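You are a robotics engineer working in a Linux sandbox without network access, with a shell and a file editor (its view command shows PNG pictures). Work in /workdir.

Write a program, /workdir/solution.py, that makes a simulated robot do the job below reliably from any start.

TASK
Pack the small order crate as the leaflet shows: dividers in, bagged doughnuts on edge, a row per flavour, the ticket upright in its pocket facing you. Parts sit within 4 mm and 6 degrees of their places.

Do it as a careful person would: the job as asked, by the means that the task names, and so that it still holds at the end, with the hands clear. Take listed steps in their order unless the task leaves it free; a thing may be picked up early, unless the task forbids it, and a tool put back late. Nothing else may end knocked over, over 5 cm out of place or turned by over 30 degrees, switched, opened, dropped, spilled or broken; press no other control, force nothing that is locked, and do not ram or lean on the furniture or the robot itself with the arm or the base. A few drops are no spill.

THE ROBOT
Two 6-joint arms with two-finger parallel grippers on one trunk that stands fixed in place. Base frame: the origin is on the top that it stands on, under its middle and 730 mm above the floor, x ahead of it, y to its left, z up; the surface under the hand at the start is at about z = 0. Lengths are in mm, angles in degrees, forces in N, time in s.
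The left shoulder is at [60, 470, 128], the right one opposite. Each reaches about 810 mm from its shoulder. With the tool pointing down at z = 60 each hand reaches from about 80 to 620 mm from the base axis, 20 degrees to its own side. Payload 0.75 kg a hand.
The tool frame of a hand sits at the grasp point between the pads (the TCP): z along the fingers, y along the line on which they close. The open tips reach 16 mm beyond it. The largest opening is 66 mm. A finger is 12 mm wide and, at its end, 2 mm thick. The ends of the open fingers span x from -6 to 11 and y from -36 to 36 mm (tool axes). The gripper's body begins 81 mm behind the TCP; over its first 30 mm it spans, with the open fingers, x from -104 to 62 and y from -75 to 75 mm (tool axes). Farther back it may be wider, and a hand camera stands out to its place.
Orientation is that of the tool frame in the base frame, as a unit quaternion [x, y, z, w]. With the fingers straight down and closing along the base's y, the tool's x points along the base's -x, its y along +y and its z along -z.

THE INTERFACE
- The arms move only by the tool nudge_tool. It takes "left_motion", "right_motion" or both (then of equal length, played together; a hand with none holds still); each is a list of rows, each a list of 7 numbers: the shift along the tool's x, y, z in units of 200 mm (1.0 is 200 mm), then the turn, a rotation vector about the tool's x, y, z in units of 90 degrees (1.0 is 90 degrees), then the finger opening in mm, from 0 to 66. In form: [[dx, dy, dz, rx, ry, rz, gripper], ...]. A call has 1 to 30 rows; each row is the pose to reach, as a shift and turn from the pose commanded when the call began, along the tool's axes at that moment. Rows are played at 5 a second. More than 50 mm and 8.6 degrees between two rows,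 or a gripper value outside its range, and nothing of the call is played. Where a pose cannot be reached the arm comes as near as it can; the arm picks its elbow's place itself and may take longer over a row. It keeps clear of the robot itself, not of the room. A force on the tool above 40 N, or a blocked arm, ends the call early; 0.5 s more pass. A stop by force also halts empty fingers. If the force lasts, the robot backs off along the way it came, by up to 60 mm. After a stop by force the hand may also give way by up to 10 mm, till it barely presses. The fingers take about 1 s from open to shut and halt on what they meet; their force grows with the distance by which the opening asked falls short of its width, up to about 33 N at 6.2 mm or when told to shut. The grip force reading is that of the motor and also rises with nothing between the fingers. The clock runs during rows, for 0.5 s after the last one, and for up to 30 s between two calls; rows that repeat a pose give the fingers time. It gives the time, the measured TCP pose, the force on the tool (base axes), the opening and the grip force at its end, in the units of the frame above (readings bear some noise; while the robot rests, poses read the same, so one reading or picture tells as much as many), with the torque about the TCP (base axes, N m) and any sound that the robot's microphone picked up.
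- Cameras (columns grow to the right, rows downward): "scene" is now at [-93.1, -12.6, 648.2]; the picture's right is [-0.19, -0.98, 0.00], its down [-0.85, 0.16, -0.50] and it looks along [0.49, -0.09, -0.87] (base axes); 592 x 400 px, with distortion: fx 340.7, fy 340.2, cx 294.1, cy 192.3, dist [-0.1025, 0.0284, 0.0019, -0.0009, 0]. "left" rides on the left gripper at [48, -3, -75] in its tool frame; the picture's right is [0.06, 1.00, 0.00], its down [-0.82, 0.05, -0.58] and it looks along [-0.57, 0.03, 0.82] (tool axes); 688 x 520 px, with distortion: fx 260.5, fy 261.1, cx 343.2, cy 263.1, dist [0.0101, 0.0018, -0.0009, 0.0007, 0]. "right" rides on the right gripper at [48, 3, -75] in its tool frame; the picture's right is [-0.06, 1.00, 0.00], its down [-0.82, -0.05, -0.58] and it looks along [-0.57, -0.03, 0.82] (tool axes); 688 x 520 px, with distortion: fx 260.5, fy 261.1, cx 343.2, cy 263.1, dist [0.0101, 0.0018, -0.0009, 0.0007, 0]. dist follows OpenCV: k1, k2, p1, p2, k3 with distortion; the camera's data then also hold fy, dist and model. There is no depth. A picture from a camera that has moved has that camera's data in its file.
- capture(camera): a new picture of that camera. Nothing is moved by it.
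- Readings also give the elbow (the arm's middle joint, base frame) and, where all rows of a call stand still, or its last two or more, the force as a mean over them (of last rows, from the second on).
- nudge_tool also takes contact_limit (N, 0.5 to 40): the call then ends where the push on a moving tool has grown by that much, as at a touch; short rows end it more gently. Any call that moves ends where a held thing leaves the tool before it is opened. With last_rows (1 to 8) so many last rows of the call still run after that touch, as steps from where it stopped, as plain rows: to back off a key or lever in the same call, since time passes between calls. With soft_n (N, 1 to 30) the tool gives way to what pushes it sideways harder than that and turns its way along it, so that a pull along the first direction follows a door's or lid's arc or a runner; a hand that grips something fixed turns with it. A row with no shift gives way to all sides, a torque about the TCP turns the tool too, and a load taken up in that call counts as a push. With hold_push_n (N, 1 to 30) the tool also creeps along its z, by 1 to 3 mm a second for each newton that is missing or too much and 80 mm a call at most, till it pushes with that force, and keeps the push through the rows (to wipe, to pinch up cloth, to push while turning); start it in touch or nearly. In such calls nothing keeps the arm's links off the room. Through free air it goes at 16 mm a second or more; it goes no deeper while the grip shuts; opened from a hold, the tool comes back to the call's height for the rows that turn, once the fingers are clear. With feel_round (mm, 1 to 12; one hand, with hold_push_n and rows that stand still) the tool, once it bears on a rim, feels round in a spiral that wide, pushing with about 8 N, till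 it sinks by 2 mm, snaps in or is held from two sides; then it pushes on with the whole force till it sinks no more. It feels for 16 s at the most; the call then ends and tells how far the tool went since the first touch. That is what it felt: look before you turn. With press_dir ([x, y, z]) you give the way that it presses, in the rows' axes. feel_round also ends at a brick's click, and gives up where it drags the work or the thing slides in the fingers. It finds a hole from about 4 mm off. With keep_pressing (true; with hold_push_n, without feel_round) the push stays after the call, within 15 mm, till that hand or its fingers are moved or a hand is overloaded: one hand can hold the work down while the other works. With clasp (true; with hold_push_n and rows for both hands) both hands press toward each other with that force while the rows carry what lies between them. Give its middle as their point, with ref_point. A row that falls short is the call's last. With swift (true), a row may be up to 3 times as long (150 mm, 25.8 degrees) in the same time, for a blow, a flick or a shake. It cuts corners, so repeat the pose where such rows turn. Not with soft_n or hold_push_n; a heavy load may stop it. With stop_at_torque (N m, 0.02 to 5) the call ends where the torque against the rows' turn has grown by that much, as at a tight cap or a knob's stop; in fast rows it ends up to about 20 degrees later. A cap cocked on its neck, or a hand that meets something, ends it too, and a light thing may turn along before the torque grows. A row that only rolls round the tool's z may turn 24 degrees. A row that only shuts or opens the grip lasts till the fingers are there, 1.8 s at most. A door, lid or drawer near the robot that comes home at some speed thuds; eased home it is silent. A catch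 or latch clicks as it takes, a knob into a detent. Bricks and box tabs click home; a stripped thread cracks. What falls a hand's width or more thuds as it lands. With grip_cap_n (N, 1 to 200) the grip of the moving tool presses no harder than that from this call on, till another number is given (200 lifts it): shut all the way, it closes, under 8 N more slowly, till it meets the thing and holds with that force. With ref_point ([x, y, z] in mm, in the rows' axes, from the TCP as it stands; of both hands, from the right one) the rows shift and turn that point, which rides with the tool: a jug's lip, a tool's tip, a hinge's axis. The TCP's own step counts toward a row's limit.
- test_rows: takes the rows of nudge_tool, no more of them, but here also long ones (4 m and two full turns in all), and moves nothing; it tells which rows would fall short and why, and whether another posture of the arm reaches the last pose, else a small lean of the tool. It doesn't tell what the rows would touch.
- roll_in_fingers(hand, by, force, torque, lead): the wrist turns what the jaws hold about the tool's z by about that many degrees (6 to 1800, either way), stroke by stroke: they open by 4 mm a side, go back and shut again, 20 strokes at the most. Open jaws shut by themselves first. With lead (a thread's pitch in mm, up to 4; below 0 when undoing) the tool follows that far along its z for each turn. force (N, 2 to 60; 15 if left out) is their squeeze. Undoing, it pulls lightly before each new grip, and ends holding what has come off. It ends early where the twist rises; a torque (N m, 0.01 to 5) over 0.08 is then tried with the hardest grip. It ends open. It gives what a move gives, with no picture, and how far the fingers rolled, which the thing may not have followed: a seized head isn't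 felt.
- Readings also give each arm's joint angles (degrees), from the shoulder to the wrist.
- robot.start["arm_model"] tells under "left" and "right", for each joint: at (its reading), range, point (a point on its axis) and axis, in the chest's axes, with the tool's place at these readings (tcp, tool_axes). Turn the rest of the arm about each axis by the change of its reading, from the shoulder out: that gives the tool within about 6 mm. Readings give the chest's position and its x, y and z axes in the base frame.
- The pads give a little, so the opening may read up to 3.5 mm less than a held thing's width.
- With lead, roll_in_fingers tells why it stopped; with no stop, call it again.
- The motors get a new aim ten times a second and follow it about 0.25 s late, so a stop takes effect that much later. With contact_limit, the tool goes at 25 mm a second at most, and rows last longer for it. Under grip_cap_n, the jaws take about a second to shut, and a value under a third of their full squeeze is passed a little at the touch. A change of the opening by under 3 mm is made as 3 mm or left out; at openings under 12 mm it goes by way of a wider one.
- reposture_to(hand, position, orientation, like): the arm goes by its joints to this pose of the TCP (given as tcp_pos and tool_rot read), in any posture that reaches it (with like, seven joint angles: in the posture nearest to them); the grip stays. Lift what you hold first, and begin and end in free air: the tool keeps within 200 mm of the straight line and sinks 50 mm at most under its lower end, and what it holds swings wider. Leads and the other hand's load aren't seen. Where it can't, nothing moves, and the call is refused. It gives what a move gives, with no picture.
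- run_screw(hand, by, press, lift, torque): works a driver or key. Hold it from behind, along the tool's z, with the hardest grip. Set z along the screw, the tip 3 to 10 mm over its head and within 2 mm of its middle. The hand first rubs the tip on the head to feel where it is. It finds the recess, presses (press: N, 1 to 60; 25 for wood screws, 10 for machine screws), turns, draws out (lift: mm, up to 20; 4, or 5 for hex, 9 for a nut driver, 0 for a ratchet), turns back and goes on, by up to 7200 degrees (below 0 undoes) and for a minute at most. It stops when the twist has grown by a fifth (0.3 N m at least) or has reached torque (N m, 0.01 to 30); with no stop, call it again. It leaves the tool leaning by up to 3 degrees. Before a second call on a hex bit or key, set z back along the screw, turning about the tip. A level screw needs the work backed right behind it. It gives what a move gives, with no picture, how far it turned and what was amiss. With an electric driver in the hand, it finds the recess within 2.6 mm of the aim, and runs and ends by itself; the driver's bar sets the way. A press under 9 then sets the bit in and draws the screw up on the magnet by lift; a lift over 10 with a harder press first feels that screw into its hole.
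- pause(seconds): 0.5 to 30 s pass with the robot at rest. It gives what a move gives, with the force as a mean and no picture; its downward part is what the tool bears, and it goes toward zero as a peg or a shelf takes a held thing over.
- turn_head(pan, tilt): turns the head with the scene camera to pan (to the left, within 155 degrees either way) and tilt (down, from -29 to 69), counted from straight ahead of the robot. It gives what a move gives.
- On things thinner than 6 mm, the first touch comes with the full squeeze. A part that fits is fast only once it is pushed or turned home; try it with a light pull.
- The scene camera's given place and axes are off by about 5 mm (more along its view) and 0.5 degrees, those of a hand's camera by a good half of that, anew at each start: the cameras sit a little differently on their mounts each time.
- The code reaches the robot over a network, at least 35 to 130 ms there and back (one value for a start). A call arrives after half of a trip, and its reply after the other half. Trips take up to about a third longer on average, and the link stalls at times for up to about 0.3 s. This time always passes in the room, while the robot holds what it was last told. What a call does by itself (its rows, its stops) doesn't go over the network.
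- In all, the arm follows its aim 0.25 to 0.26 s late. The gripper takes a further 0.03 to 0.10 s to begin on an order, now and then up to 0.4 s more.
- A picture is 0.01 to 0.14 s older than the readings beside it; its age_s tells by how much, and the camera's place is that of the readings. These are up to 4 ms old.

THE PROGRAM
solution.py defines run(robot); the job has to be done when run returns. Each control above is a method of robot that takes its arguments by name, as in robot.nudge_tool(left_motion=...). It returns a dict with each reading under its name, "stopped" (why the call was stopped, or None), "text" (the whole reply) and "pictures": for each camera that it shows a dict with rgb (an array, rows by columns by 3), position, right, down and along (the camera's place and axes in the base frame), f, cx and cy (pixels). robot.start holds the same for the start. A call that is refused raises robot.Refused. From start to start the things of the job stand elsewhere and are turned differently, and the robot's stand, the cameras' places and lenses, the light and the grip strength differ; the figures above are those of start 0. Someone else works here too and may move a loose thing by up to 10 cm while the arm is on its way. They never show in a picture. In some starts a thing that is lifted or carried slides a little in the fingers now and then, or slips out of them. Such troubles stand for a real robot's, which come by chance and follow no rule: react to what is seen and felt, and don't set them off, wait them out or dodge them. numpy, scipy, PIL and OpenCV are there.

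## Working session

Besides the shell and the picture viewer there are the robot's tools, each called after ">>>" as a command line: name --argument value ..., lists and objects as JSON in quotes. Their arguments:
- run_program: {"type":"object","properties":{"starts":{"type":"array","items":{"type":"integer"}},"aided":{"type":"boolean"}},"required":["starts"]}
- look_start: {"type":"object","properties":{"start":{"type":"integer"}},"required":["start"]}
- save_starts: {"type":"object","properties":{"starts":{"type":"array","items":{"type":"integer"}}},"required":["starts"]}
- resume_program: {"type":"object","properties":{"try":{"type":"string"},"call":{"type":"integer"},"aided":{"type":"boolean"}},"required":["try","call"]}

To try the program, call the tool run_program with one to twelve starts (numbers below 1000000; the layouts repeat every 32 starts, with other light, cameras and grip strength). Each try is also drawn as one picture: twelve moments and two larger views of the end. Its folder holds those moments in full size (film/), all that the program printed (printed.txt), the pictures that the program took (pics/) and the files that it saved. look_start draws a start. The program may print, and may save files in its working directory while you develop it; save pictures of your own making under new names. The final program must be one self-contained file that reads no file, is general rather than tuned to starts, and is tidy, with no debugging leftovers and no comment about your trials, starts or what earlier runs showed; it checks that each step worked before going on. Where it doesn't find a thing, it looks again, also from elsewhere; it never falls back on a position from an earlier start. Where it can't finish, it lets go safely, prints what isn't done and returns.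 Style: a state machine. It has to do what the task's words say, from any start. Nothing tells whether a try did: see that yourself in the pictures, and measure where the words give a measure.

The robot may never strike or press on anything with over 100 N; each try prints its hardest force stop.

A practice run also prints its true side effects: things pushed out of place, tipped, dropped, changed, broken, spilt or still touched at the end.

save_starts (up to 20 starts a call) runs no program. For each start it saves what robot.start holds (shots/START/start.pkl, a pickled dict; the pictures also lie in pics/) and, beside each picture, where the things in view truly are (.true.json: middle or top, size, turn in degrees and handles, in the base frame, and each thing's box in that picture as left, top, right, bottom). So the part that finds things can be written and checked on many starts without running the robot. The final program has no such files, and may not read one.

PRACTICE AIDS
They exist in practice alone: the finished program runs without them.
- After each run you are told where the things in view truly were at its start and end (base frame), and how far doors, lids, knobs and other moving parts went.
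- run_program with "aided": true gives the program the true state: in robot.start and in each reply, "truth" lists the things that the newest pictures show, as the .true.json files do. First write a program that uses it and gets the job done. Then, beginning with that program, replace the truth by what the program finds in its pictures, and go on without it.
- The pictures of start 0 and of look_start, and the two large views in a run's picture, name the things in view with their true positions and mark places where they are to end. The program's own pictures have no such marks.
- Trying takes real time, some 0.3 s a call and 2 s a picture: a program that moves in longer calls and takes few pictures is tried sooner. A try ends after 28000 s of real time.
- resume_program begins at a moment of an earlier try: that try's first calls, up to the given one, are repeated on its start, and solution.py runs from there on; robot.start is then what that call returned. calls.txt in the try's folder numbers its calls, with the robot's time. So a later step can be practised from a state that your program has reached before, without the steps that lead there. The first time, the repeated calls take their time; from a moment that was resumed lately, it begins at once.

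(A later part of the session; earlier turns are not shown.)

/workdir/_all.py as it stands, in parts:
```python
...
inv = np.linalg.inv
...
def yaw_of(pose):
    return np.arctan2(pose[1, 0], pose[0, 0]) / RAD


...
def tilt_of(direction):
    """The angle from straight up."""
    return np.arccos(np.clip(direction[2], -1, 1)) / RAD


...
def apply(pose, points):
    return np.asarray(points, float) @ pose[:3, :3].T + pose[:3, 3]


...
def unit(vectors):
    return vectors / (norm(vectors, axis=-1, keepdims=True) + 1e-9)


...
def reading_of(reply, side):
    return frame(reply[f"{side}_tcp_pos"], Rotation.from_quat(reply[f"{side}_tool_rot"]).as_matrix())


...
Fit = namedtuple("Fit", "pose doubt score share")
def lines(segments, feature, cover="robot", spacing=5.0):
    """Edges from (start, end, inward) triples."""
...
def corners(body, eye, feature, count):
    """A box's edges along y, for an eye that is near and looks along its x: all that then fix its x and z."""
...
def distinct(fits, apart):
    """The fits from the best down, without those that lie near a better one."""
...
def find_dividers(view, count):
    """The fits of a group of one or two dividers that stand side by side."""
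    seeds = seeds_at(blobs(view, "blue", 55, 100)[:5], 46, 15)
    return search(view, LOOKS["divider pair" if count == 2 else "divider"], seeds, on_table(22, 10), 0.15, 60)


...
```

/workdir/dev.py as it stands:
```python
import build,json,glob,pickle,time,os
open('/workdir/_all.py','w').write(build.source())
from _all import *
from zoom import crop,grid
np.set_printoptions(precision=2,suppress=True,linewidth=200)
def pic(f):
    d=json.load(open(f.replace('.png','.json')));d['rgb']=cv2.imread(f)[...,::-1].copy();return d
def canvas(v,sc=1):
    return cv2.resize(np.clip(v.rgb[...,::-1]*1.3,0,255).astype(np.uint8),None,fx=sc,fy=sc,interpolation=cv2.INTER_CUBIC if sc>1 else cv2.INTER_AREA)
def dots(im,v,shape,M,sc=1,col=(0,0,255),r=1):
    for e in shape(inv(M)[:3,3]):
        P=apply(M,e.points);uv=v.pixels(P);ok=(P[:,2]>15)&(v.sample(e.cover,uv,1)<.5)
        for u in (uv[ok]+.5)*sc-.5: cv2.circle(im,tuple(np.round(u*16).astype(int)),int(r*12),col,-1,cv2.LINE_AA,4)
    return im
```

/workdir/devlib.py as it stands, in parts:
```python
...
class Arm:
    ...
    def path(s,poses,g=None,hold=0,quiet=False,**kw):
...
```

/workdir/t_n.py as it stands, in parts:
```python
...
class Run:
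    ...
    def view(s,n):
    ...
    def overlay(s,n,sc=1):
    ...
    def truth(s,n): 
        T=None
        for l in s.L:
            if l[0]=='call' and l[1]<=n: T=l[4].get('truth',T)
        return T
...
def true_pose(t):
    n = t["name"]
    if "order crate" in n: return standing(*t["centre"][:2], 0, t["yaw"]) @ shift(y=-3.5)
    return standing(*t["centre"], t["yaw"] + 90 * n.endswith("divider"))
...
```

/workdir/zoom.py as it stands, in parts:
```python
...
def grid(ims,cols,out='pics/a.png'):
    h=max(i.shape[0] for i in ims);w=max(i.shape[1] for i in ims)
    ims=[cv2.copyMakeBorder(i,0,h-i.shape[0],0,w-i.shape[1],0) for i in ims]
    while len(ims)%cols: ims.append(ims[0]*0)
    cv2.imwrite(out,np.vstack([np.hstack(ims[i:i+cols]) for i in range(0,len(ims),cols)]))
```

```bash
cd /workdir && grep -v "reply\|^  " runs/039_start21/notes.txt | awk -F'[][]' '$2>=25 && $2<=185' | cut -c1-190 | head -70
```

```text
[25] fingers 0.91
[25] crate left 0.76 [-0.4 -0.6  0.4 -0.2  0.1  0.2]
[25] pocket -4.9942408
[25] map suspects [array([313.5, 372. ]), array([ 525.7, -194.9]), array([ 410.8, -410. ]), array([185., 539.]), array([286.8, 748.2])] trays [array([281.4, 230.4]), array([ 333.8, -262.4])]
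[25] plan crate [279.  -19.8] left lean 0 True grasp rest 1 cost 0.1 [250. -10.] true-err [-0.4 -2.8  0.  -0.1] tilt 0
[27] crate left 0.87 [ 1.1  0.1  0.6  0.2 -0.  -0. ]
[30] crate left 0.80 [ 1.1 -0.8  0.1  0.1  0.  -0. ]
[35] grasp 2.4
[38] carried true-err [ -2.5  -1.6 131.7  -0.1] tilt 2
[46] crate left 0.83 [ 1.4  0.5 -0.4 -0.  -0.  -0.1]
[46] plan divider [ 452.3 -455.9] right lean 0 True grasp rest 1 cost 0.4 the left divider true-err [-45.4  -0.2   0.   -1.6] tilt 0
[49] part 0.42 score 0.31 [-0.7  0.2  0.   0.   0.   1. ] true-err [-46.1   0.1   0.   -0.6] tilt 0
[52] part 0.38 score 0.31 [-0.   0.5  0.   0.   0.  -0.2] true-err [-46.1   0.5   0.   -0.7] tilt 0
[57] grasp 2.7
[58] held 0.09 [ 0. -0. -0.] slid +0.1 [ 10.5 -14.3 -20. ] true-err [-50.5  -1.2   0.   -0.3] tilt 0
[63] crate right 0.78 [-0.1 -1.7 -0.6 -0.1  0.2 -0.1]
[63] held 0.18 [-4.4 11.7 15.1] slid +5.2 [-4.4 11.7 15.1] true-err [-47.6  -0.   -0.4  -0.2] tilt 0
[66] hover [-0.7  0.5 -0.3  0.4 -0.   0.1]
[69] held 0.21 [  8.9 -12.5 -17.8] slid +7.7 [  8.9 -12.5 -17.8] true-err [-48.   -1.3  -1.   -0.2] tilt 8
[69] feet [-44.7   9.6]
[69] entered False [  3.   -0.   46.4  -1.4 -17.1   0.1] w 2.7
[69] seated False [  3.   -0.   46.4  -1.4 -17.1   0.1] w 2.7
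[73] crate right 0.74 [-1.5 -2.4 -0.4 -0.1  0.1  0.6]
[73] held 0.28 [-4.9  5.4  9.9] slid +6.4 [-4.9  5.4  9.9] true-err [-44.   -0.   -1.   -0.6] tilt 9
[76] hover [-0.8  0.2  0.   0.1 -0.  -0.3]
[78] held 0.20 [  6.8  -9.5 -14.1] slid +7.9 [  6.8  -9.5 -14.1] true-err [-50.7  -0.3  -3.7  -1. ] tilt 6
[78] feet [-36.2   6.3]
[78] entered False [  1.1   1.5  49.7  -0.6 -13.3   0. ] w 3.0
[78] seated False [  1.1   1.5  49.7  -0.6 -13.3   0. ] w 3.0
[82] crate right 0.78 [-0.4 -0.7 -0.2 -0.   0.   0.2]
[82] held 0.19 [ 0. -0. -0.] slid -0.0 [-0.  -0.1  0. ] true-err [-46.8  -0.2  -2.4  -0.2] tilt 7
[87] hover [-1.1 -0.7  0.  -0.1 -0.2 -0.1]
[89] held 0.32 [  4.6  -7.  -11.2] slid +5.9 [  4.6  -7.  -11.2] true-err [-48.7  -2.1  -3.2   0.9] tilt 6
[89] feet [-29.8   2.8]
[89] entered False [ -3.6  -1.5  51.6  -0.4 -10.1  -0.1] w 2.7
[89] seated False [ -3.6  -1.5  51.6  -0.4 -10.1  -0.1] w 2.7
[93] crate right 0.75 [-1.1 -1.6 -0.1 -0.1  0.   0.4]
[93] held 0.14 [ 0.  -0.1 -0. ] slid +2.8 [ 0.1 -0.4 -0.4] true-err [-47.7  -0.9  -1.6   0.6] tilt 4
[98] hover [ 0.4 -0.4 -0.1 -0.2  0.1  0.1]
[102] held 0.00 [0. 0. 0.] slid +4.6 [-4.7 14.4 17. ] true-err [-46.1  -2.7  -2.8   0.9] tilt 11
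[102] feet [ -9.1 -12.4]
[102] entered False [-6.3 -0.8 54.9 -0.6  1.  -0.1] w 2.7
[102] seated False [-6.3 -0.8 54.9 -0.6  1.  -0.1] w 2.7
[106] crate right 0.53 [-2.7 -2.3  0.1 -0.1  0.   0.7]
[106] crate right 0.74 [-2.6 -6.6  0.1 -0.   0.   1.1]
[106] held 0.30 [-3.   9.4  8.7] slid +5.4 [-3.   9.4  8.7] true-err [-54.5   0.6  -3.4  -0. ] tilt 12
[109] hover [ 0.2 -0.1 -1.6  0.2 -0.2 -0.1]
[111] held 0.02 [ 0.  0. -0.] slid +0.6 [-4.2 13.8 16.5] true-err [-56.9   0.7  -3.4   0.1] tilt 21
[111] feet [-13.7 -13.2]
[111] entered False [-0.8  0.1 52.2  0.  -0.2  0.1] w 2.7
[111] seated False [-0.8  0.1 52.2  0.  -0.2  0.1] w 2.7
[115] crate right 0.74 [ 0.6  0.3 -0.1 -0.  -0.   0.1]
[115] held 0.01 [-0. -0.  0.] slid +1.8 [-2.8  9.5  8.5] true-err [-57.5  -0.3  -3.1   0.1] tilt 21
[118] held 0.04 [0. 0. 0.] slid +0.4 [  9.8 -15.3 -20. ] true-err [-57.8   1.   -3.    0.3] tilt 21
[118] carried true-err [-55.7  -0.1  -3.    0.4] tilt 21
[129] plan divider [ 428.4 -488. ] right lean 0 True grasp rest 1 cost 0.5 the right divider true-err [-23.3   5.3   0.    3.4] tilt 0
[131] part 0.64 score 0.59 [ 1.2 -4.   0.   0.   0.  -3.5] true-err [-21.8   1.3   0.   -0.1] tilt 0
[134] part 0.33 score 0.31 [ 0.   0.6  0.   0.   0.  -0.8] true-err [-21.8   1.9   0.   -1. ] tilt 0
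[139] grasp 2.7
[140] held 0.03 [ 0. -0. -0.] slid +1.2 [-4.2 17.7 20. ] true-err [-24.1   1.6   0.    0.1] tilt 0
[145] crate right 0.67 [-0.5 -0.1  0.5  0.   0.1 -0.1]
[145] held 0.44 [ 1.8 -5.  -4.1] slid +12.3 [ 1.8 -5.  -4.1] true-err [-24.7   0.   -0.4   0. ] tilt 0
[148] hover [ 0.   0.4 -0.7  0.2 -0.1 -0.1]
[150] held 0.31 [  4.4  -7.7 -12.2] slid +7.8 [  4.4  -7.7 -12.2] true-err [-18.   -3.2  -0.2   3. ] tilt 9
[150] feet [-34.    5.5]
[150] entered False [  3.6   1.9  50.6   0.6 -12.3  -0. ] w 2.7
[150] seated False [  3.6   1.9  50.6   0.6 -12.3  -0. ] w 2.7
[154] crate right 0.35 [ 2.5  1.2 -0.2  0.1 -0.1  0.6]
[154] crate right 0.68 [ 3.4  7.2 -0.   0.1  0.   2.4]
[154] held 0.07 [ 0. -0. -0.] slid +4.8 [ 0.1 -0.7 -0.4] true-err [-23.6   0.3  -2.7   0.4] tilt 3
```

```bash
cd /workdir && grep -v "^      " runs/039_start30/notes.txt | awk -F'[][]' '($2>=160 && $2<=305)||/reply/&&/left the/' | cut -c1-250 | head -50; echo; grep -v "reply\|^  " runs/039_start23/notes.txt | awk -F'[][]' '$2>=155 && $2<=195' | cut -c1-220
```

```text
[160] held 0.75 [ 0. -0.  0.] slid +0.4 [ 0. -0.  0.] true-err [ 0.4 -0.9 -0.2  0.8] tilt 1
[160] feet [-13.2 -13.5]
[160] entered True [-0.8 -0.4 62.4  0.   0.2 -0.2] w 40.7
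[161] seated True [ 0.6 -0.8  0.3 -0.1 -0.2 -0.3] w 40.9
[166] crate left 0.68 [ 0.1 -0.2  0.5 -0.   0.   0. ]
[166] check the middle strawberry doughnut 0.43 score 0.39 [ 1.  -0.7 -1.2] true-err [ 0.2  0.6 -0.3  1. ] tilt 0
[166] plan chocolate [ 205.7 -366.2] right lean 0 True grasp rest 1 cost 0.0 the far chocolate doughnut true-err [-4.4 -3.4  0.  -1.6] tilt 0
[170] part 0.64 score 0.62 [ 2.1 -4.7  0.   0.   0.   2.6] true-err [-2.4 -8.2  0.   1. ] tilt 0
[173] part 0.01 score 0.00 [-0.1 -0.1  0.   0.   0.  -0. ] true-err [-32.6  -3.6   0.   -1. ] tilt 0
[173] TROUBLE grasp: the chocolate is not where it was
[183] crate scene 0.58 [ 0.1 -0.9  0.7  0.1 -0.  -0.3]
[183] map suspects [array([ 209.5, -332. ]), array([ 305.1, -516.8]), array([ 525.8, -426.5]), array([ 532.8, -320.8]), array([ 529., -104.])] trays [array([285. , 129.4]), array([ 273.2, -367.6])] 
[189] examine chocolate [ 209.5 -332. ] score 0.60 share 0.67 (array([ 211.3, -330.7,   42.6]), array([ 8. ,  2.3, 99.7]), 'TRUE [ 204. -332.   40.] tilt 0 yaw 95.0')
[189] plan chocolate [ 211.3 -330.7] right lean 0 True grasp rest 1 cost 0.0 the far chocolate doughnut true-err [ 0.6 -7.4  2.6  0.7] tilt 0
[191] part 0.53 score 0.53 [-3.  -1.   0.   0.   0.   0.3] true-err [-2.3 -8.4  2.6  1. ] tilt 0
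[194] part 0.59 score 0.56 [-0.  -0.3  0.   0.   0.   0. ] true-err [-2.3 -8.7  2.6  1. ] tilt 0
[199] grasp 40.7
[205] crate right 0.72 [ 1.5  1.6  0.3 -0.  -0.1  0.3]
[205] held 0.49 [-0.1  0.1  0. ] slid +0.8 [-0.2  0.2  0.3] true-err [-0.6  0.7  1.8  0.7] tilt 1
[208] hover [-0.   0.4  1.2  0.3  0.   0.1]
[210] held 0.47 [-0.1  0.   0. ] slid +0.8 [-0.2  0.1  0.4] true-err [-0.7  0.4  2.2  1.1] tilt 2
[210] feet [-12.2 -12.2]
[210] entered True [-0.1 -0.2 63.6  0.4 -0.   0.1] w 40.7
[212] seated True [-0.5  1.4 -0.3  0.8  0.5  0.2] w 40.9
[217] crate right 0.76 [ 0.  -0.1  0.1 -0.  -0.   0.1]
[217] check the far chocolate doughnut 0.48 score 0.48 [1.8 0.1 0.3] true-err [-1.8 -0.5 -0.6  0. ] tilt 0
[217] plan chocolate [ 99.3 198.6] left lean 30 True grasp rest 1 cost 0.7 the near chocolate doughnut true-err [-3.  -3.5  0.  -0.3] tilt 0
[221] part 0.54 score 0.46 [ 7.4 -3.3  0.   0.   0.   0.8] true-err [ 4.4 -6.9  0.   0.6] tilt 0
[224] part 0.59 score 0.47 [-0.2 -0.2  0.   0.   0.  -0.4] true-err [ 4.2 -7.1  0.   0.2] tilt 0
[229] grasp 40.9
  reply nudge_tool {'heard': 'thud, thud, thud, thud', 'stopped in row 7 (left hand)': 'the held thing left the tool; the commanded pose is now the measured one'}
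[233] TROUBLE align: the left arm was stopped (stopped: stopped in row 7 (left hand): the held thing left the tool; the commanded pose is now the measured one)
[244] crate scene 0.59 [-1.  -0.4  0.2  0.1 -0.  -0.2]
[244] map suspects [array([110.4, 133.7]), array([238.6, 308. ]), array([186.8, 435.9]), array([ 531. , -104.6]), array([285.7, 637.6])] trays [array([285.3, 129.4]), array([ 273.1, -367.3])] 
[251] examine chocolate [110.4 133.7] score 0.03 share 0.11 (array([204.3, 191.5, 112.9]), array([ -1.2,  12.2, -99.3]), 'TRUE [406. 123.  36.] tilt 0 yaw 140.0')
[257] examine chocolate [238.6 308. ] score 0.09 share 0.24 (array([255.3, 321.3,  18.2]), array([78.6, 61.9, -0.8]), 'TRUE [406. 123.  36.] tilt 0 yaw 140.0')
[265] examine chocolate [186.8 435.9] score 0.14 share 0.39 (array([209.6, 454. ,  18.4]), array([-99.4, -10.6,  -0. ]), 'TRUE [406. 123.  36.] tilt 0 yaw 140.0')
[272] examine chocolate [ 531.  -104.6] score 0.04 share 0.18 (array([507.9, -81. ,  57.3]), array([71.2, 69.9, -6.5]), 'TRUE [ 347. -135.   40.] tilt 0 yaw -88.0')
[279] examine chocolate [285.7 637.6] score 0.04 share 0.15 (array([289.3, 642.9,  18. ]), array([  0.7,  -3.7, -99.9]), 'TRUE [406. 123.  36.] tilt 0 yaw 140.0')
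[279] plan chocolate [408.3 119.6] left lean 30 True grasp rest 1 cost 0.7 the near chocolate doughnut true-err [-4.   1.1  0.   7.4] tilt 0
[282] part 0.64 score 0.54 [-3.5 -4.1  0.   0.   0.  -7.7] true-err [-6.9 -3.3  0.  -0.2] tilt 0
[285] part 0.61 score 0.50 [-0.3  0.4  0.   0.   0.  -0.5] true-err [-7.2 -2.9  0.  -0.8] tilt 0
[290] grasp 40.7
[295] crate left 0.71 [ 1.6 -0.1 -0.  -0.  -0.   0.1]
[295] held 0.56 [ 0.  -0.1 -0. ] slid +0.7 [-0.1 -0.4 -0.6] true-err [-1.2 -1.   0.2 -0.2] tilt 0
[300] hover [ 0.4 -0.2 -3.  -0.1 -0.1 -0.2]
[302] held 0.61 [ 0.   0.1 -0. ] slid +0.4 [0.3 0.7 0.5] true-err [-1.8 -1.1  0.6 -0.2] tilt 1
[302] feet [-11.3 -11.3]
[302] entered True [ 0.5  0.4 64.4  0.2  0.  -0.2] w 40.7
[305] seated True [-2.  -0.3 -0.5  0.1  1.   0.3] w 41.0

[155] held 0.76 [-0.1  0.1  0. ] slid -0.5 [-0.3  0.3  0.2] true-err [ 0.1  0.7 -0.1 -0. ] tilt 1
[155] feet [-13.1 -12.8]
[155] entered True [ 0.2  0.2 62.8  0.1 -0.2 -0. ] w 40.8
[156] seated True [ 0.6  0.4  0.7  0.3  0.1 -0.1] w 40.8
[161] crate right 0.81 [-0.1 -0.1 -0.  -0.   0.  -0. ]
[161] check the far strawberry doughnut 0.36 score 0.33 [0.3 1.1 0.6] true-err [-0.   0.5 -0.7 -0. ] tilt 0
[161] plan strawberry [504.  -53.2] right lean 30 True grasp rest 1 cost 1.0 the middle strawberry doughnut true-err [-0.2  0.1  0.   0. ] tilt 0
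[164] part 0.53 score 0.44 [-2.1  2.4  0.   0.   0.   1.1] true-err [-2.3  2.5  0.   1.1] tilt 0
[167] part 0.00 score 0.00 [ 0.  0.  0.  0.  0. -0.] true-err [-0.1 72.2 15.   4.1] tilt 90
[167] TROUBLE grasp: the strawberry is not where it was
[177] crate scene 0.62 [-0.6 -0.2  0.3  0.  -0.1 -0.1]
[177] map suspects [array([555.8, -43.1]), array([ 561.6, -209.9]), array([502.2, -55.8]), array([280.8, 173.3]), array([ 559.5, -422. ])] trays [array([333.8, -21.1]), array([ 361.7, -524.3])] 
[183] examine strawberry [555.8 -43.1] score 0.59 share 0.64 (array([571.3, -44.5,  19.1]), array([ 2.7, 99.9, -2. ]), 'TRUE [573. -42.  21.] tilt 90 yaw -79.0')
[183] TROUBLE choose: no arm can make the next move
[190] crate scene 0.64 [-0.7 -0.3  0.2  0.  -0.1 -0.3]
[190] map suspects [array([ 562.7, -210. ]), array([502.2, -55.8]), array([286.2, 176.5]), array([ 560.8, -421.8]), array([235.1, 297.2])] trays [array([333.8, -20.7]), array([ 357.5, -526.5])] 
[190] TROUBLE choose: no arm can make the next move
```

```bash
cd /workdir && export OMP_NUM_THREADS=1 OPENBLAS_NUM_THREADS=1 && grep -A16 "^\[25\] map" runs/039_start21/notes.txt | grep "divider\|ticket"; python - <<'E'
from t_n import *
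R=Run('039_start21')
print([(n,c) for n,(c,f) in R.files.items() if n<60])
ims=[R.overlay(49,.8),R.overlay(52,.8)]
for n in [n for n,(c,f) in R.files.items() if n<30 and c=='scene']:
    v=R.view(n);im=canvas(v,.93)
    F=find_dividers(v,2);print(n,[(f.pose[:2,3],round(yaw_of(f.pose)),round(f.score,2)) for f in F])
    if F: dots(im,v,divider_pair_shape,inv(v.pose)@F[0].pose,.93,(0,255,255)); ims.append(im)
grid(ims,2)
E
```

```text
      divider [ 452.3 -455.9] true-err [-45.4  -0.2   0.   -1.6] tilt 0 
      divider [ 428.4 -488. ] true-err [-44.2  -0.4   0.   -1.6] tilt 0 
      ticket [337.9 389.7] true-err [-6.1  6.8  0.   3.7] tilt 0
[(7, 'scene'), (9, 'scene'), (11, 'scene'), (13, 'right'), (15, 'right'), (17, 'right'), (21, 'left'), (23, 'left'), (25, 'left'), (27, 'left'), (30, 'left'), (46, 'left'), (49, 'right'), (52, 'right'), (58, 'right')]
7 [(array([ 449.35, -474.45]), 144, np.float64(0.21))]
9 []
11 []
```

View /workdir/pics/a.png

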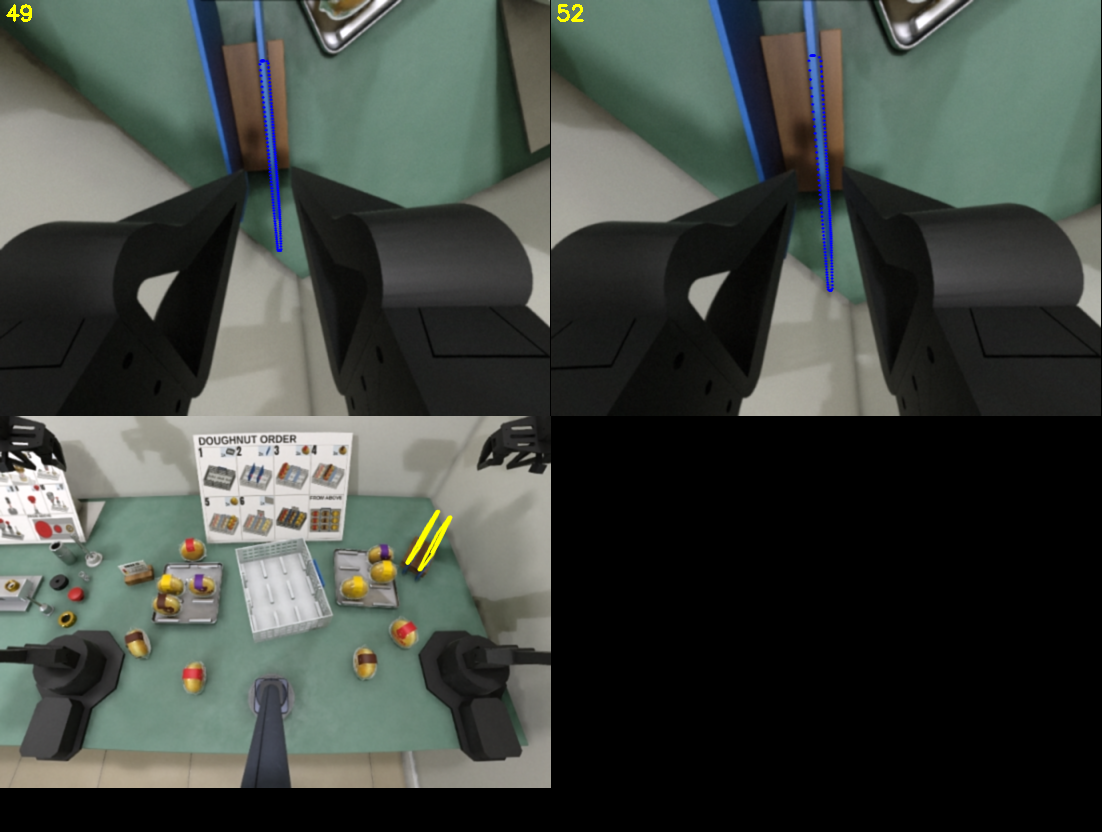

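```bash
cd /workdir && export OMP_NUM_THREADS=1 OPENBLAS_NUM_THREADS=1 && for d in runs/039_*; do awk -v d=$d '/\] plan/{k=$3} /\] grasp/{g=1;next} /\] held/{ if(g&&(k=="divider"||k=="ticket")) print substr(d,10),k,$0} {if($0!~/reply/)g=0}' $d/notes.txt | cut -c1-150; done; cat > t_dvs.py <<'E'
from t_n import *
import _all
new=_all.outline
def old(corners, eye, feature, spacing=5.0, cover="robot"):
    middle = corners.mean(0); ahead = unit(middle - eye); right = unit(np.cross(ahead, [0.3, 0.9, 0.1]))
    sight = (corners - eye) @ np.array([right, np.cross(ahead, right), ahead]).T
    hull = cv2.convexHull((1000 * sight[:, :2] / np.maximum(sight[:, 2:], 1)).astype(np.float32), returnPoints=False)
    start = corners[hull[:, 0]]; end = np.roll(start, 1, 0)
    return lines(np.stack([start, end, unit(middle - (start + end) / 2)], 1), feature, cover, spacing)
for d in sorted(glob.glob('runs/03[49]_*')):
    R=Run(d[5:]);s=d[5:]
    T=[true_pose(t) for n in range(30) for t in R.truth(n) or [] if t['name'].endswith('divider')]
    T=[t.pose for t in distinct([Fit(t,0,0,0) for t in T],10)];M=T[0].copy();M[:3,3]=np.mean([t[:3,3] for t in T],0)
    for name,o in (('old',old),('new',new)):
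        _all.outline=o;s+=' |'+name
        for n in [n for n,(c,f) in R.files.items() if n<13 and c=='scene'][::2]:
            F=find_dividers(R.view(n),2)
            s+=' %.2f %5.1f %5.1f;'%(F[0].score,*apply(inv(M),F[0].pose[:3,3])[:2]) if F else '  -               ;'
    print(s)
E
time python t_dvs.py
```

```text
start11 divider [36] held 0.80 [-0.3  0.  -0. ] slid +0.0 [-0.4  0.  -0. ] true-err [-7.  -0.8  0.   0.1] tilt 1
start11 divider [65] held 0.80 [-0.5  0.1 -0.1] slid +0.5 [-0.6  0.1 -0. ] true-err [-2.3  0.2  0.   0.1] tilt 0
start11 ticket [532] held 0.94 [-0.   0.1 -0. ] slid -0.5 [-0.   0.2 -0. ] true-err [-0.9 -0.6  0.   0.5] tilt 0
start21 divider [58] held 0.09 [ 0. -0. -0.] slid +0.1 [ 10.5 -14.3 -20. ] true-err [-50.5  -1.2   0.   -0.3] tilt 0
start21 divider [140] held 0.03 [ 0. -0. -0.] slid +1.2 [-4.2 17.7 20. ] true-err [-24.1   1.6   0.    0.1] tilt 0
start21 divider [292] held 0.25 [-0.3  0.  -0. ] slid -0.0 [-0.3  0.  -0. ] true-err [ -2.7  -2.8 -18.    0.6] tilt 0
start22 divider [36] held 0.52 [ 0.1 -0.2 -0.1] slid +3.1 [ 0.8 -0.  -0. ] true-err [ 0.2 -1.6  0.  -0.3] tilt 0
start22 divider [63] held 0.56 [-0.1  0.1  0.1] slid +1.0 [-0.6  0.   0. ] true-err [-1.2 -0.8  0.  -0.2] tilt 0
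start22 ticket [500] held 0.91 [-0.1 -0.3  0.1] slid +0.1 [-0.1 -0.4  0. ] true-err [ 0.1 -0.7  0.  -0.3] tilt 0
start23 divider [60] held 0.57 [0.2 0.  0. ] slid +0.0 [0.2 0.  0. ] true-err [ 7.3  1.1  0.  -0.6] tilt 1
start23 divider [88] held 0.78 [ 0.4 -0.6  0.3] slid -7.6 [ 0.6 -0.1  0. ] true-err [ 5.3  0.5 -0.   0. ] tilt 0
start28 divider [37] held 0.84 [ 0.4 -0.   0. ] slid +0.2 [ 0.5 -0.   0. ] true-err [-9.7 -1.3  0.   0.5] tilt 1
start28 divider [64] held 0.67 [0. 0. 0.] slid -0.3 [-0. -0. -0.] true-err [-12.8  -2.9   0.   -0.7] tilt 1
start28 ticket [416] held 0.54 [-0.   0.1  0. ] slid +0.7 [-1.5  0.9  0. ] true-err [-3.8  0.8  0.  -0.2] tilt 0
start29 divider [37] held 0.48 [-0.6 -0.1 -0.1] slid +0.9 [ 2.2 -0.1 -0.1] true-err [ 0.4 -1.7  0.  -0.3] tilt 0
start29 divider [65] held 0.87 [-0.3  0.  -0. ] slid -0.4 [-0.3  0.  -0. ] true-err [ 0.1 -1.  -0.  -0. ] tilt 0
start29 ticket [392] held 0.82 [-0.4  0.1  0. ] slid +0.7 [-0.5  0.  -0. ] true-err [-1.9 -0.8 -0.   0.2] tilt 0
start30 divider [36] held 0.53 [ 0.3 -0.   0. ] slid +0.3 [ 0.4 -0.   0. ] true-err [ 2.8  3.5  0.  -0.6] tilt 0
start30 divider [63] held 0.54 [ 0.5 -0.1  0. ] slid +0.5 [ 0.6 -0.   0. ] true-err [-0.2  5.2 -0.  -0.8] tilt 0
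034_start19 |old 0.47   5.9   2.2; 0.43 160.9 442.2; |new 0.47   5.9   2.3; 0.41 158.7 442.0;
034_start20 |old 0.50  -8.3   4.7; 0.44 130.0 473.6; |new 0.50  -8.5   4.8; 0.43 127.9 473.4;
034_start21 |old 0.31  -7.3   4.9;  -               ; |new 0.27 -15.3   5.1;  -               ;
034_start22 |old 0.50   2.3 -15.0; 0.45 153.0 474.2; |new 0.50   2.3 -15.0; 0.45 151.0 474.0;
034_start23 |old  -               ; 0.34 335.4 440.7; |new  -               ; 0.34 336.5 440.2;
034_start24 |old 0.57   3.2  -5.7; 0.52 -85.1 478.1; |new 0.57   3.0  -5.6; 0.51 -86.3 477.4;
034_start26 |old 0.47   5.0  13.3; 0.39 180.7 465.9; |new 0.47   4.9  13.4; 0.38 178.9 465.6;
034_start27 |old 0.42   2.6  15.9; 0.41 227.4 469.8; |new 0.42   2.7  16.0; 0.39 225.8 469.9;
034_start28 |old  -               ; 0.39 271.1 496.4; |new  -               ; 0.40 270.1 496.2;
034_start29 |old 0.42  -4.2  -7.8; 0.42 378.0 335.8; |new 0.42  -4.2  -7.8; 0.41 376.5 336.4;
034_start30 |old 0.41  -7.6 -11.0; 0.40 285.9 392.9; |new 0.41  -7.7 -11.0; 0.39 282.4 393.5;
034_start31 |old 0.52   8.9 -10.4; 0.49  49.1 498.0; |new 0.52   8.2 -10.0; 0.49  47.3 497.5;
039_start11 |old 0.40   1.3  12.1; 0.34 354.6 328.8; |new 0.38   1.3  12.1; 0.33 353.7 329.2;
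039_start21 |old 0.30  20.2   4.3;  -               ; |new 0.21  53.6   3.4;  -               ;
039_start22 |old 0.50   2.3 -15.0; 0.44 156.2 473.1; |new 0.50   2.3 -15.0; 0.44 154.4 473.0;
039_start23 |old  -               ; 0.35 336.2 441.5; |new  -               ; 0.34 336.0 441.6;
039_start28 |old  -               ; 0.43 286.4 498.8; |new  -               ; 0.42 275.5 498.7;
039_start29 |old 0.42  -4.3  -7.8; 0.45 384.4 333.7; |new 0.42  -3.8  -7.8; 0.41 375.2 336.6;
039_start30 |old 0.41  -7.7 -11.0; 0.41 288.6 391.9; |new 0.41  -7.7 -11.0; 0.40 285.7 392.2;
real	2m8.196s
user	2m7.991s
sys	0m0.120s
```

```bash
cd /workdir && export OMP_NUM_THREADS=1 OPENBLAS_NUM_THREADS=1 && python - <<'E'
from t_n import *
for d in sorted(glob.glob('runs/03[49]_*')+glob.glob('runs/0[12]6_*')):
    if not os.path.exists(d+'/log.pkl'): continue
    R=Run(d[5:])
    calls=[l for l in R.L if l[0]=='call']
    for i,l in enumerate(calls):
        r=l[4]
        if any('left the tool' in str(v) for v in r.values()):
            s='left' if any('left hand' in k for k in r) or 'left hand' in str(r.get('stopped')) else 'right'
            p=[c for c in calls[:i] if s+'_tcp_pos' in c[4]][-1][4]
            print(d[5:],l[1],s,np.round(p[s+'_tcp_pos']),'->',np.round(r[s+'_tcp_pos']),'dt %.1f'%(r['time_s']-p['time_s']),r.get('heard'),'tilt %.0f'%tilt_of(-reading_of(r,s)[:3,2]))
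E
sed -n 225,236p runs/039_start30/calls.txt | cut -c1-150; ls runs/039_start30/film
```

```text
016_start18 346 right [ 324. -200.  172.] -> [ 281. -185.  171.] dt 2.6 thud tilt 2
026_start10 273 right [ 220. -223.   70.] -> [ 220. -224.   96.] dt 2.0 None tilt 1
026_start11 241 left [200. 329. 101.] -> [199. 330. 170.] dt 2.2 None tilt 20
034_start20 39 right [ 238. -198.   91.] -> [ 238. -197.  192.] dt 2.7 None tilt 2
034_start20 62 right [ 237. -194.  190.] -> [ 222. -172.  194.] dt 1.9 thud tilt 1
034_start20 301 left [144.  -9.  98.] -> [143.  -7.  88.] dt 1.5 None tilt 8
034_start20 332 right [ 455. -355.   68.] -> [ 457. -356.  102.] dt 2.7 None tilt 1
034_start20 488 left [244. 343.  65.] -> [245. 343. 100.] dt 2.4 None tilt 11
034_start22 235 left [463. 172. 102.] -> [461. 173. 166.] dt 1.9 None tilt 20
034_start29 99 left [325.  13. 153.] -> [324.  14. 144.] dt 1.8 None tilt 1
034_start29 277 right [116. -60. 170.] -> [207. -49. 171.] dt 2.6 thud tilt 2
034_start29 303 left [322. 135. 166.] -> [288. -37. 173.] dt 6.1 None tilt 8
039_start11 122 left [476. 147.  68.] -> [477. 147. 108.] dt 3.4 None tilt 1
039_start11 266 left [137. 144. 104.] -> [137. 145. 175.] dt 2.6 None tilt 10
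039_start11 295 left [ 74. 129.  30.] -> [ 75. 130.  40.] dt 1.2 None tilt 21
039_start11 326 left [200. 330.  67.] -> [200. 330.  97.] dt 1.9 None tilt 10
039_start11 474 left [556. 262.  68.] -> [557. 262. 100.] dt 2.4 None tilt 31
039_start22 147 left [202. 265.  66.] -> [202. 265. 104.] dt 3.0 None tilt 9
039_start22 174 left [182. 327.  54.] -> [150. 325.  40.] dt 6.0 None tilt 21
039_start22 186 left [120. 230.  38.] -> [120. 231.  37.] dt 0.9 None tilt 35
039_start22 334 left [548. 201.  27.] -> [547. 200.  49.] dt 2.3 None tilt 19
039_start30 233 left [110. 203. 174.] -> [115. 138. 165.] dt 2.3 thud, thud, thud, thud tilt 23
225 479.0 s nudge_tool
226 480.6 s nudge_tool
227 482.9 s nudge_tool
228 483.7 s nudge_tool
229 485.7 s nudge_tool
230 485.7 s capture
231 488.1 s nudge_tool
232 490.1 s nudge_tool
233 492.4 s nudge_tool
234 493.1 s reposture_to
235 493.9 s nudge_tool
236 495.7 s nudge_tool
00_0s.png
01_203s.png
02_441s.png
03_831s.png
04_987s.png
05_1229s.png
06_1237s.png
07_1470s.png
08_1478s.png
09_1711s.png
10_1718s.png
11_1939s.png
```

```bash
cd /workdir && cat t_right.py; grep -v "reply\|^  " runs/039_start22/notes.txt | awk -F'[][]' '($2>=145 && $2<=215)||($2>=305&&$2<=365)' | grep -v "\] \(crate\|held\|hover\|feet\|entered\|seated\)" | cut -c1-200; grep -v "reply\|^  " runs/039_start11/notes.txt | grep "scoop\|stroke\|examine\|drag" | cut -c1-200
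```

```text
from t_plan import *
def trial(seed):
    rnd=np.random.default_rng(seed);s=seed%32
    C,B,T=W[s];P=[]
    for t in T:
        n=t['name'];k=[k for k in KINDS if k+' doughnut' in n or n.endswith(k)]
        if k and k[0]=='crate': crate=standing(*t['centre'][:2],0,t['yaw'])@shift(y=-3.5)
        elif k and k[0] in FLAVOURS: P.append(Part(KINDS[k[0]],standing(*t['centre'],t['yaw'])))
    D=[p for p in P if p.kind.name!='blueberry'];part=D[rnd.integers(len(D))];P.remove(part)
    P=[p for p in P if p.kind.name=='blueberry' or rnd.random()<.6]
    bodies=B+[(q,p.pose) for p in P for q in p.kind.pieces]+[(q,crate) for q in CRATE_PIECES]
    room=Room(C,bodies);lie=STABLE_LIES[rnd.choice([1,2,3,2,3,4,5])]
    for _ in range(300):
        f=rnd.random()**2;xy=part.pose[:2,3]*(1-f)+crate[:2,3]*f+rnd.normal(0,35,2)
        pose=standing(*xy,0,rnd.uniform(0,360))@lie
        h=room.heights[footprint(DOUGHNUT,pose)].max()
        if h<=20 and not covers(KINDS['crate'].body,crate,pose): break
    else: return '%d none'%seed
    pose[2,3]=-apply(lie,DOUGHNUT)[:,2].min()+h*.6
    part.pose=pose;t0=time.time();o='%3d %s up %s '%(seed,pose[:3,3].round(),pose[2,:3].round())
    for _ in range(3):
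        plan=Planner(Calibration({}),room,[]).righting(part,next(q for q in PLACES if q.kind is part.kind),crate)
        if plan.side is None: o+=' NONE';break
        o+=' | %s %s %.1f rest%d steep %.0f -> %s'%(plan.side,plan.hold.state,plan.cost,plan.hold.rest[2,2].round(),tilt_of(-(part.pose@plan.hold.tool)[:3,2]),plan.goal[:2,3].round())
        part.pose=plan.goal
        if not part.fallen: break
    return o+' %.0fs'%(time.time()-t0)
if __name__=='__main__':
    with Pool(2) as p: print('\n'.join(p.map(trial,range(int(sys.argv[1]),int(sys.argv[2])))))
[145] grasp 40.6
[147] TROUBLE grasp: the left arm was stopped (stopped: stopped in row 9 (left hand): the held thing left the tool; the commanded pose is now the measured one)
[159] map suspects [array([159.2, 321.6]), array([204.2, 261.4]), array([381.7, 338.6]), array([229.6, 485.8]), array([580.5,  60.1])] trays [array([331.5, 176.7]), array([ 302.2, -309.2])] 
[166] examine strawberry [159.2 321.6] score 0.52 share 0.64 (array([162.3, 333.5,  18.5]), array([ 8.5, 99.6,  0.6]), 'TRUE [159. 335.  21.] tilt 90 yaw -91.0')
[166] plan strawberry [162.3 333.5] left lean 0 False scoop rest 1 cost 3.8 [130. 230.] true-err [-1.5 -3.3 -0.5  4.8] tilt 90
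[168] part 0.49 score 0.37 [ 0.4  0.  -0.5  0.  -2.4 -0. ] true-err [-1.1 -2.8 -0.5  2.9] tilt 90
[171] part 0.43 score 0.34 [-0.4  0.   1.  -0.   0.1  0. ] true-err [-1.4 -3.8 -0.5  3. ] tilt 90
[174] stroke [ -0.9 -24.8  23.2   0.   -0.2   0.1]
[176] scoop 58.5
[178] scoop 58.5
[182] carried true-err [ 0.7  5.2  9.3 -0.3] tilt 2
[186] TROUBLE set_down: the left arm was stopped (stopped: stopped in row 1 (left hand): the held thing left the tool; the commanded pose is now the measured one)
[200] carried true-err [-1.8  5.9  9.7 -1.9] tilt 36
[213] examine strawberry [130.  228.7] score 0.52 share 0.60 (array([135.6, 230.5,  36.4]), array([ -2.4,   1.7, 100. ]), 'TRUE [134. 230.  36.] tilt 0 yaw -180.0')
[213] plan strawberry [135.6 230.5] left lean 10 True grasp rest 1 cost 0.1 the far strawberry doughnut true-err [1.6 0.5 0.4 1.2] tilt 0
[215] part 0.66 score 0.63 [ 1.1 -1.4  0.   0.   0.  -0.8] true-err [ 2.7 -0.9  0.4  0.4] tilt 0
[307] part 0.00 score 0.00 [-0.  0.  0.  0.  0. -0.] true-err [-25.5  71.   13.   -0.7] tilt 94
[307] TROUBLE grasp: the chocolate is not where it was
[317] map suspects [array([523.3, 192.5]), array([577.5,  60.2]), array([463.9, 171.1]), array([383.2, 335.3]), array([ 583.9, -151.7])] trays [array([331.5, 175.8]), array([ 302.3, -309.8])] 
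[323] examine chocolate [523.3 192.5] score 0.58 share 0.67 (array([537.1, 203.1,  18.4]), array([  0.5, 100. ,   0.5]), 'TRUE [535. 203.  21.] tilt 90 yaw 94.0')
[323] plan chocolate [537.1 203.1] left lean 0 False scoop rest 1 cost 4.2 [550. 320.] true-err [ 0.1  2.1 -0.5  1.7] tilt 90
[325] part 0.55 score 0.44 [-1.2  0.   0.7  0.   1.5  0. ] true-err [-1.1  1.4 -0.5  2.9] tilt 90
[328] part 0.41 score 0.31 [ 0.3  0.   0.7  0.  -0.6 -0. ] true-err [-0.8  0.7 -0.5  2.4] tilt 90
[331] stroke [ 0.6 22.9 35.5 -0.1 -0.5  0.1]
[333] scoop 54.2
[336] scoop 42.1
[340] carried true-err [ 3.5  3.7 40.5 -0.1] tilt 10
[353] examine chocolate [551.6 319. ] score 0.52 share 0.63 (array([549.7, 318.1,  35.8]), array([ 2.2,  6.2, 99.8]), 'TRUE [548. 320.  36.] tilt 0 yaw -180.0')
[353] plan chocolate [549.7 318.1] left lean 20 True grasp rest 1 cost 0.3 the near chocolate doughnut true-err [-1.7  1.9  0.  -1.5] tilt 0
[355] part 0.57 score 0.50 [-1.  -1.3  0.   0.   0.   0.7] true-err [-2.7  0.6  0.  -0.8] tilt 0
[358] part 0.55 score 0.41 [-0.4  0.2  0.   0.   0.   0.7] true-err [-3.1  0.8  0.  -0.1] tilt 0
[363] grasp 41.0
[141] examine strawberry [475.8 140.1] score 0.68 share 0.76 (array([475.7, 142. ,  32.6]), array([ -1. ,   1.4, 100. ]), 'TRUE [477. 145.  36.] tilt 0 yaw 108.0')
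[284] examine chocolate [ 75.  136.7] score 0.61 share 0.71 (array([ 67.8, 148.5,  19. ]), array([-3. , 99.9, -2.8]), 'TRUE [ 71. 150.  21.] tilt 90 yaw 61.0')
[284] plan chocolate [ 67.8 148.5] left lean 0 False scoop rest 1 cost 3.4 [ 70. 140.] true-err [ 2.9 -2.1 -0.5 -1. ] tilt 90
[292] stroke [-5.1 23.1 34.3  0.  -0.7 -0. ]
[294] scoop 56.4
[297] scoop 53.5
[313] examine chocolate [ 67.4 150.6] score 0.66 share 0.74 (array([ 62.8, 141.8,  36.1]), array([ 4.5,  3.5, 99.8]), 'TRUE [ 67. 144.  36.] tilt 0 yaw -180.0')
[346] examine chocolate [196.8 323.7] score 0.65 share 0.74 (array([197.1, 327.2,  35.4]), array([ -2.7,  -0.1, 100. ]), 'TRUE [199. 330.  36.] tilt 0 yaw -86.0')
[492] examine pineapple [556.3 258.8] score 0.64 share 0.72 (array([555.9, 261.2,  35.5]), array([ -2.1,   0.7, 100. ]), 'TRUE [559. 264.  36.] tilt 0 yaw 166.0')
```

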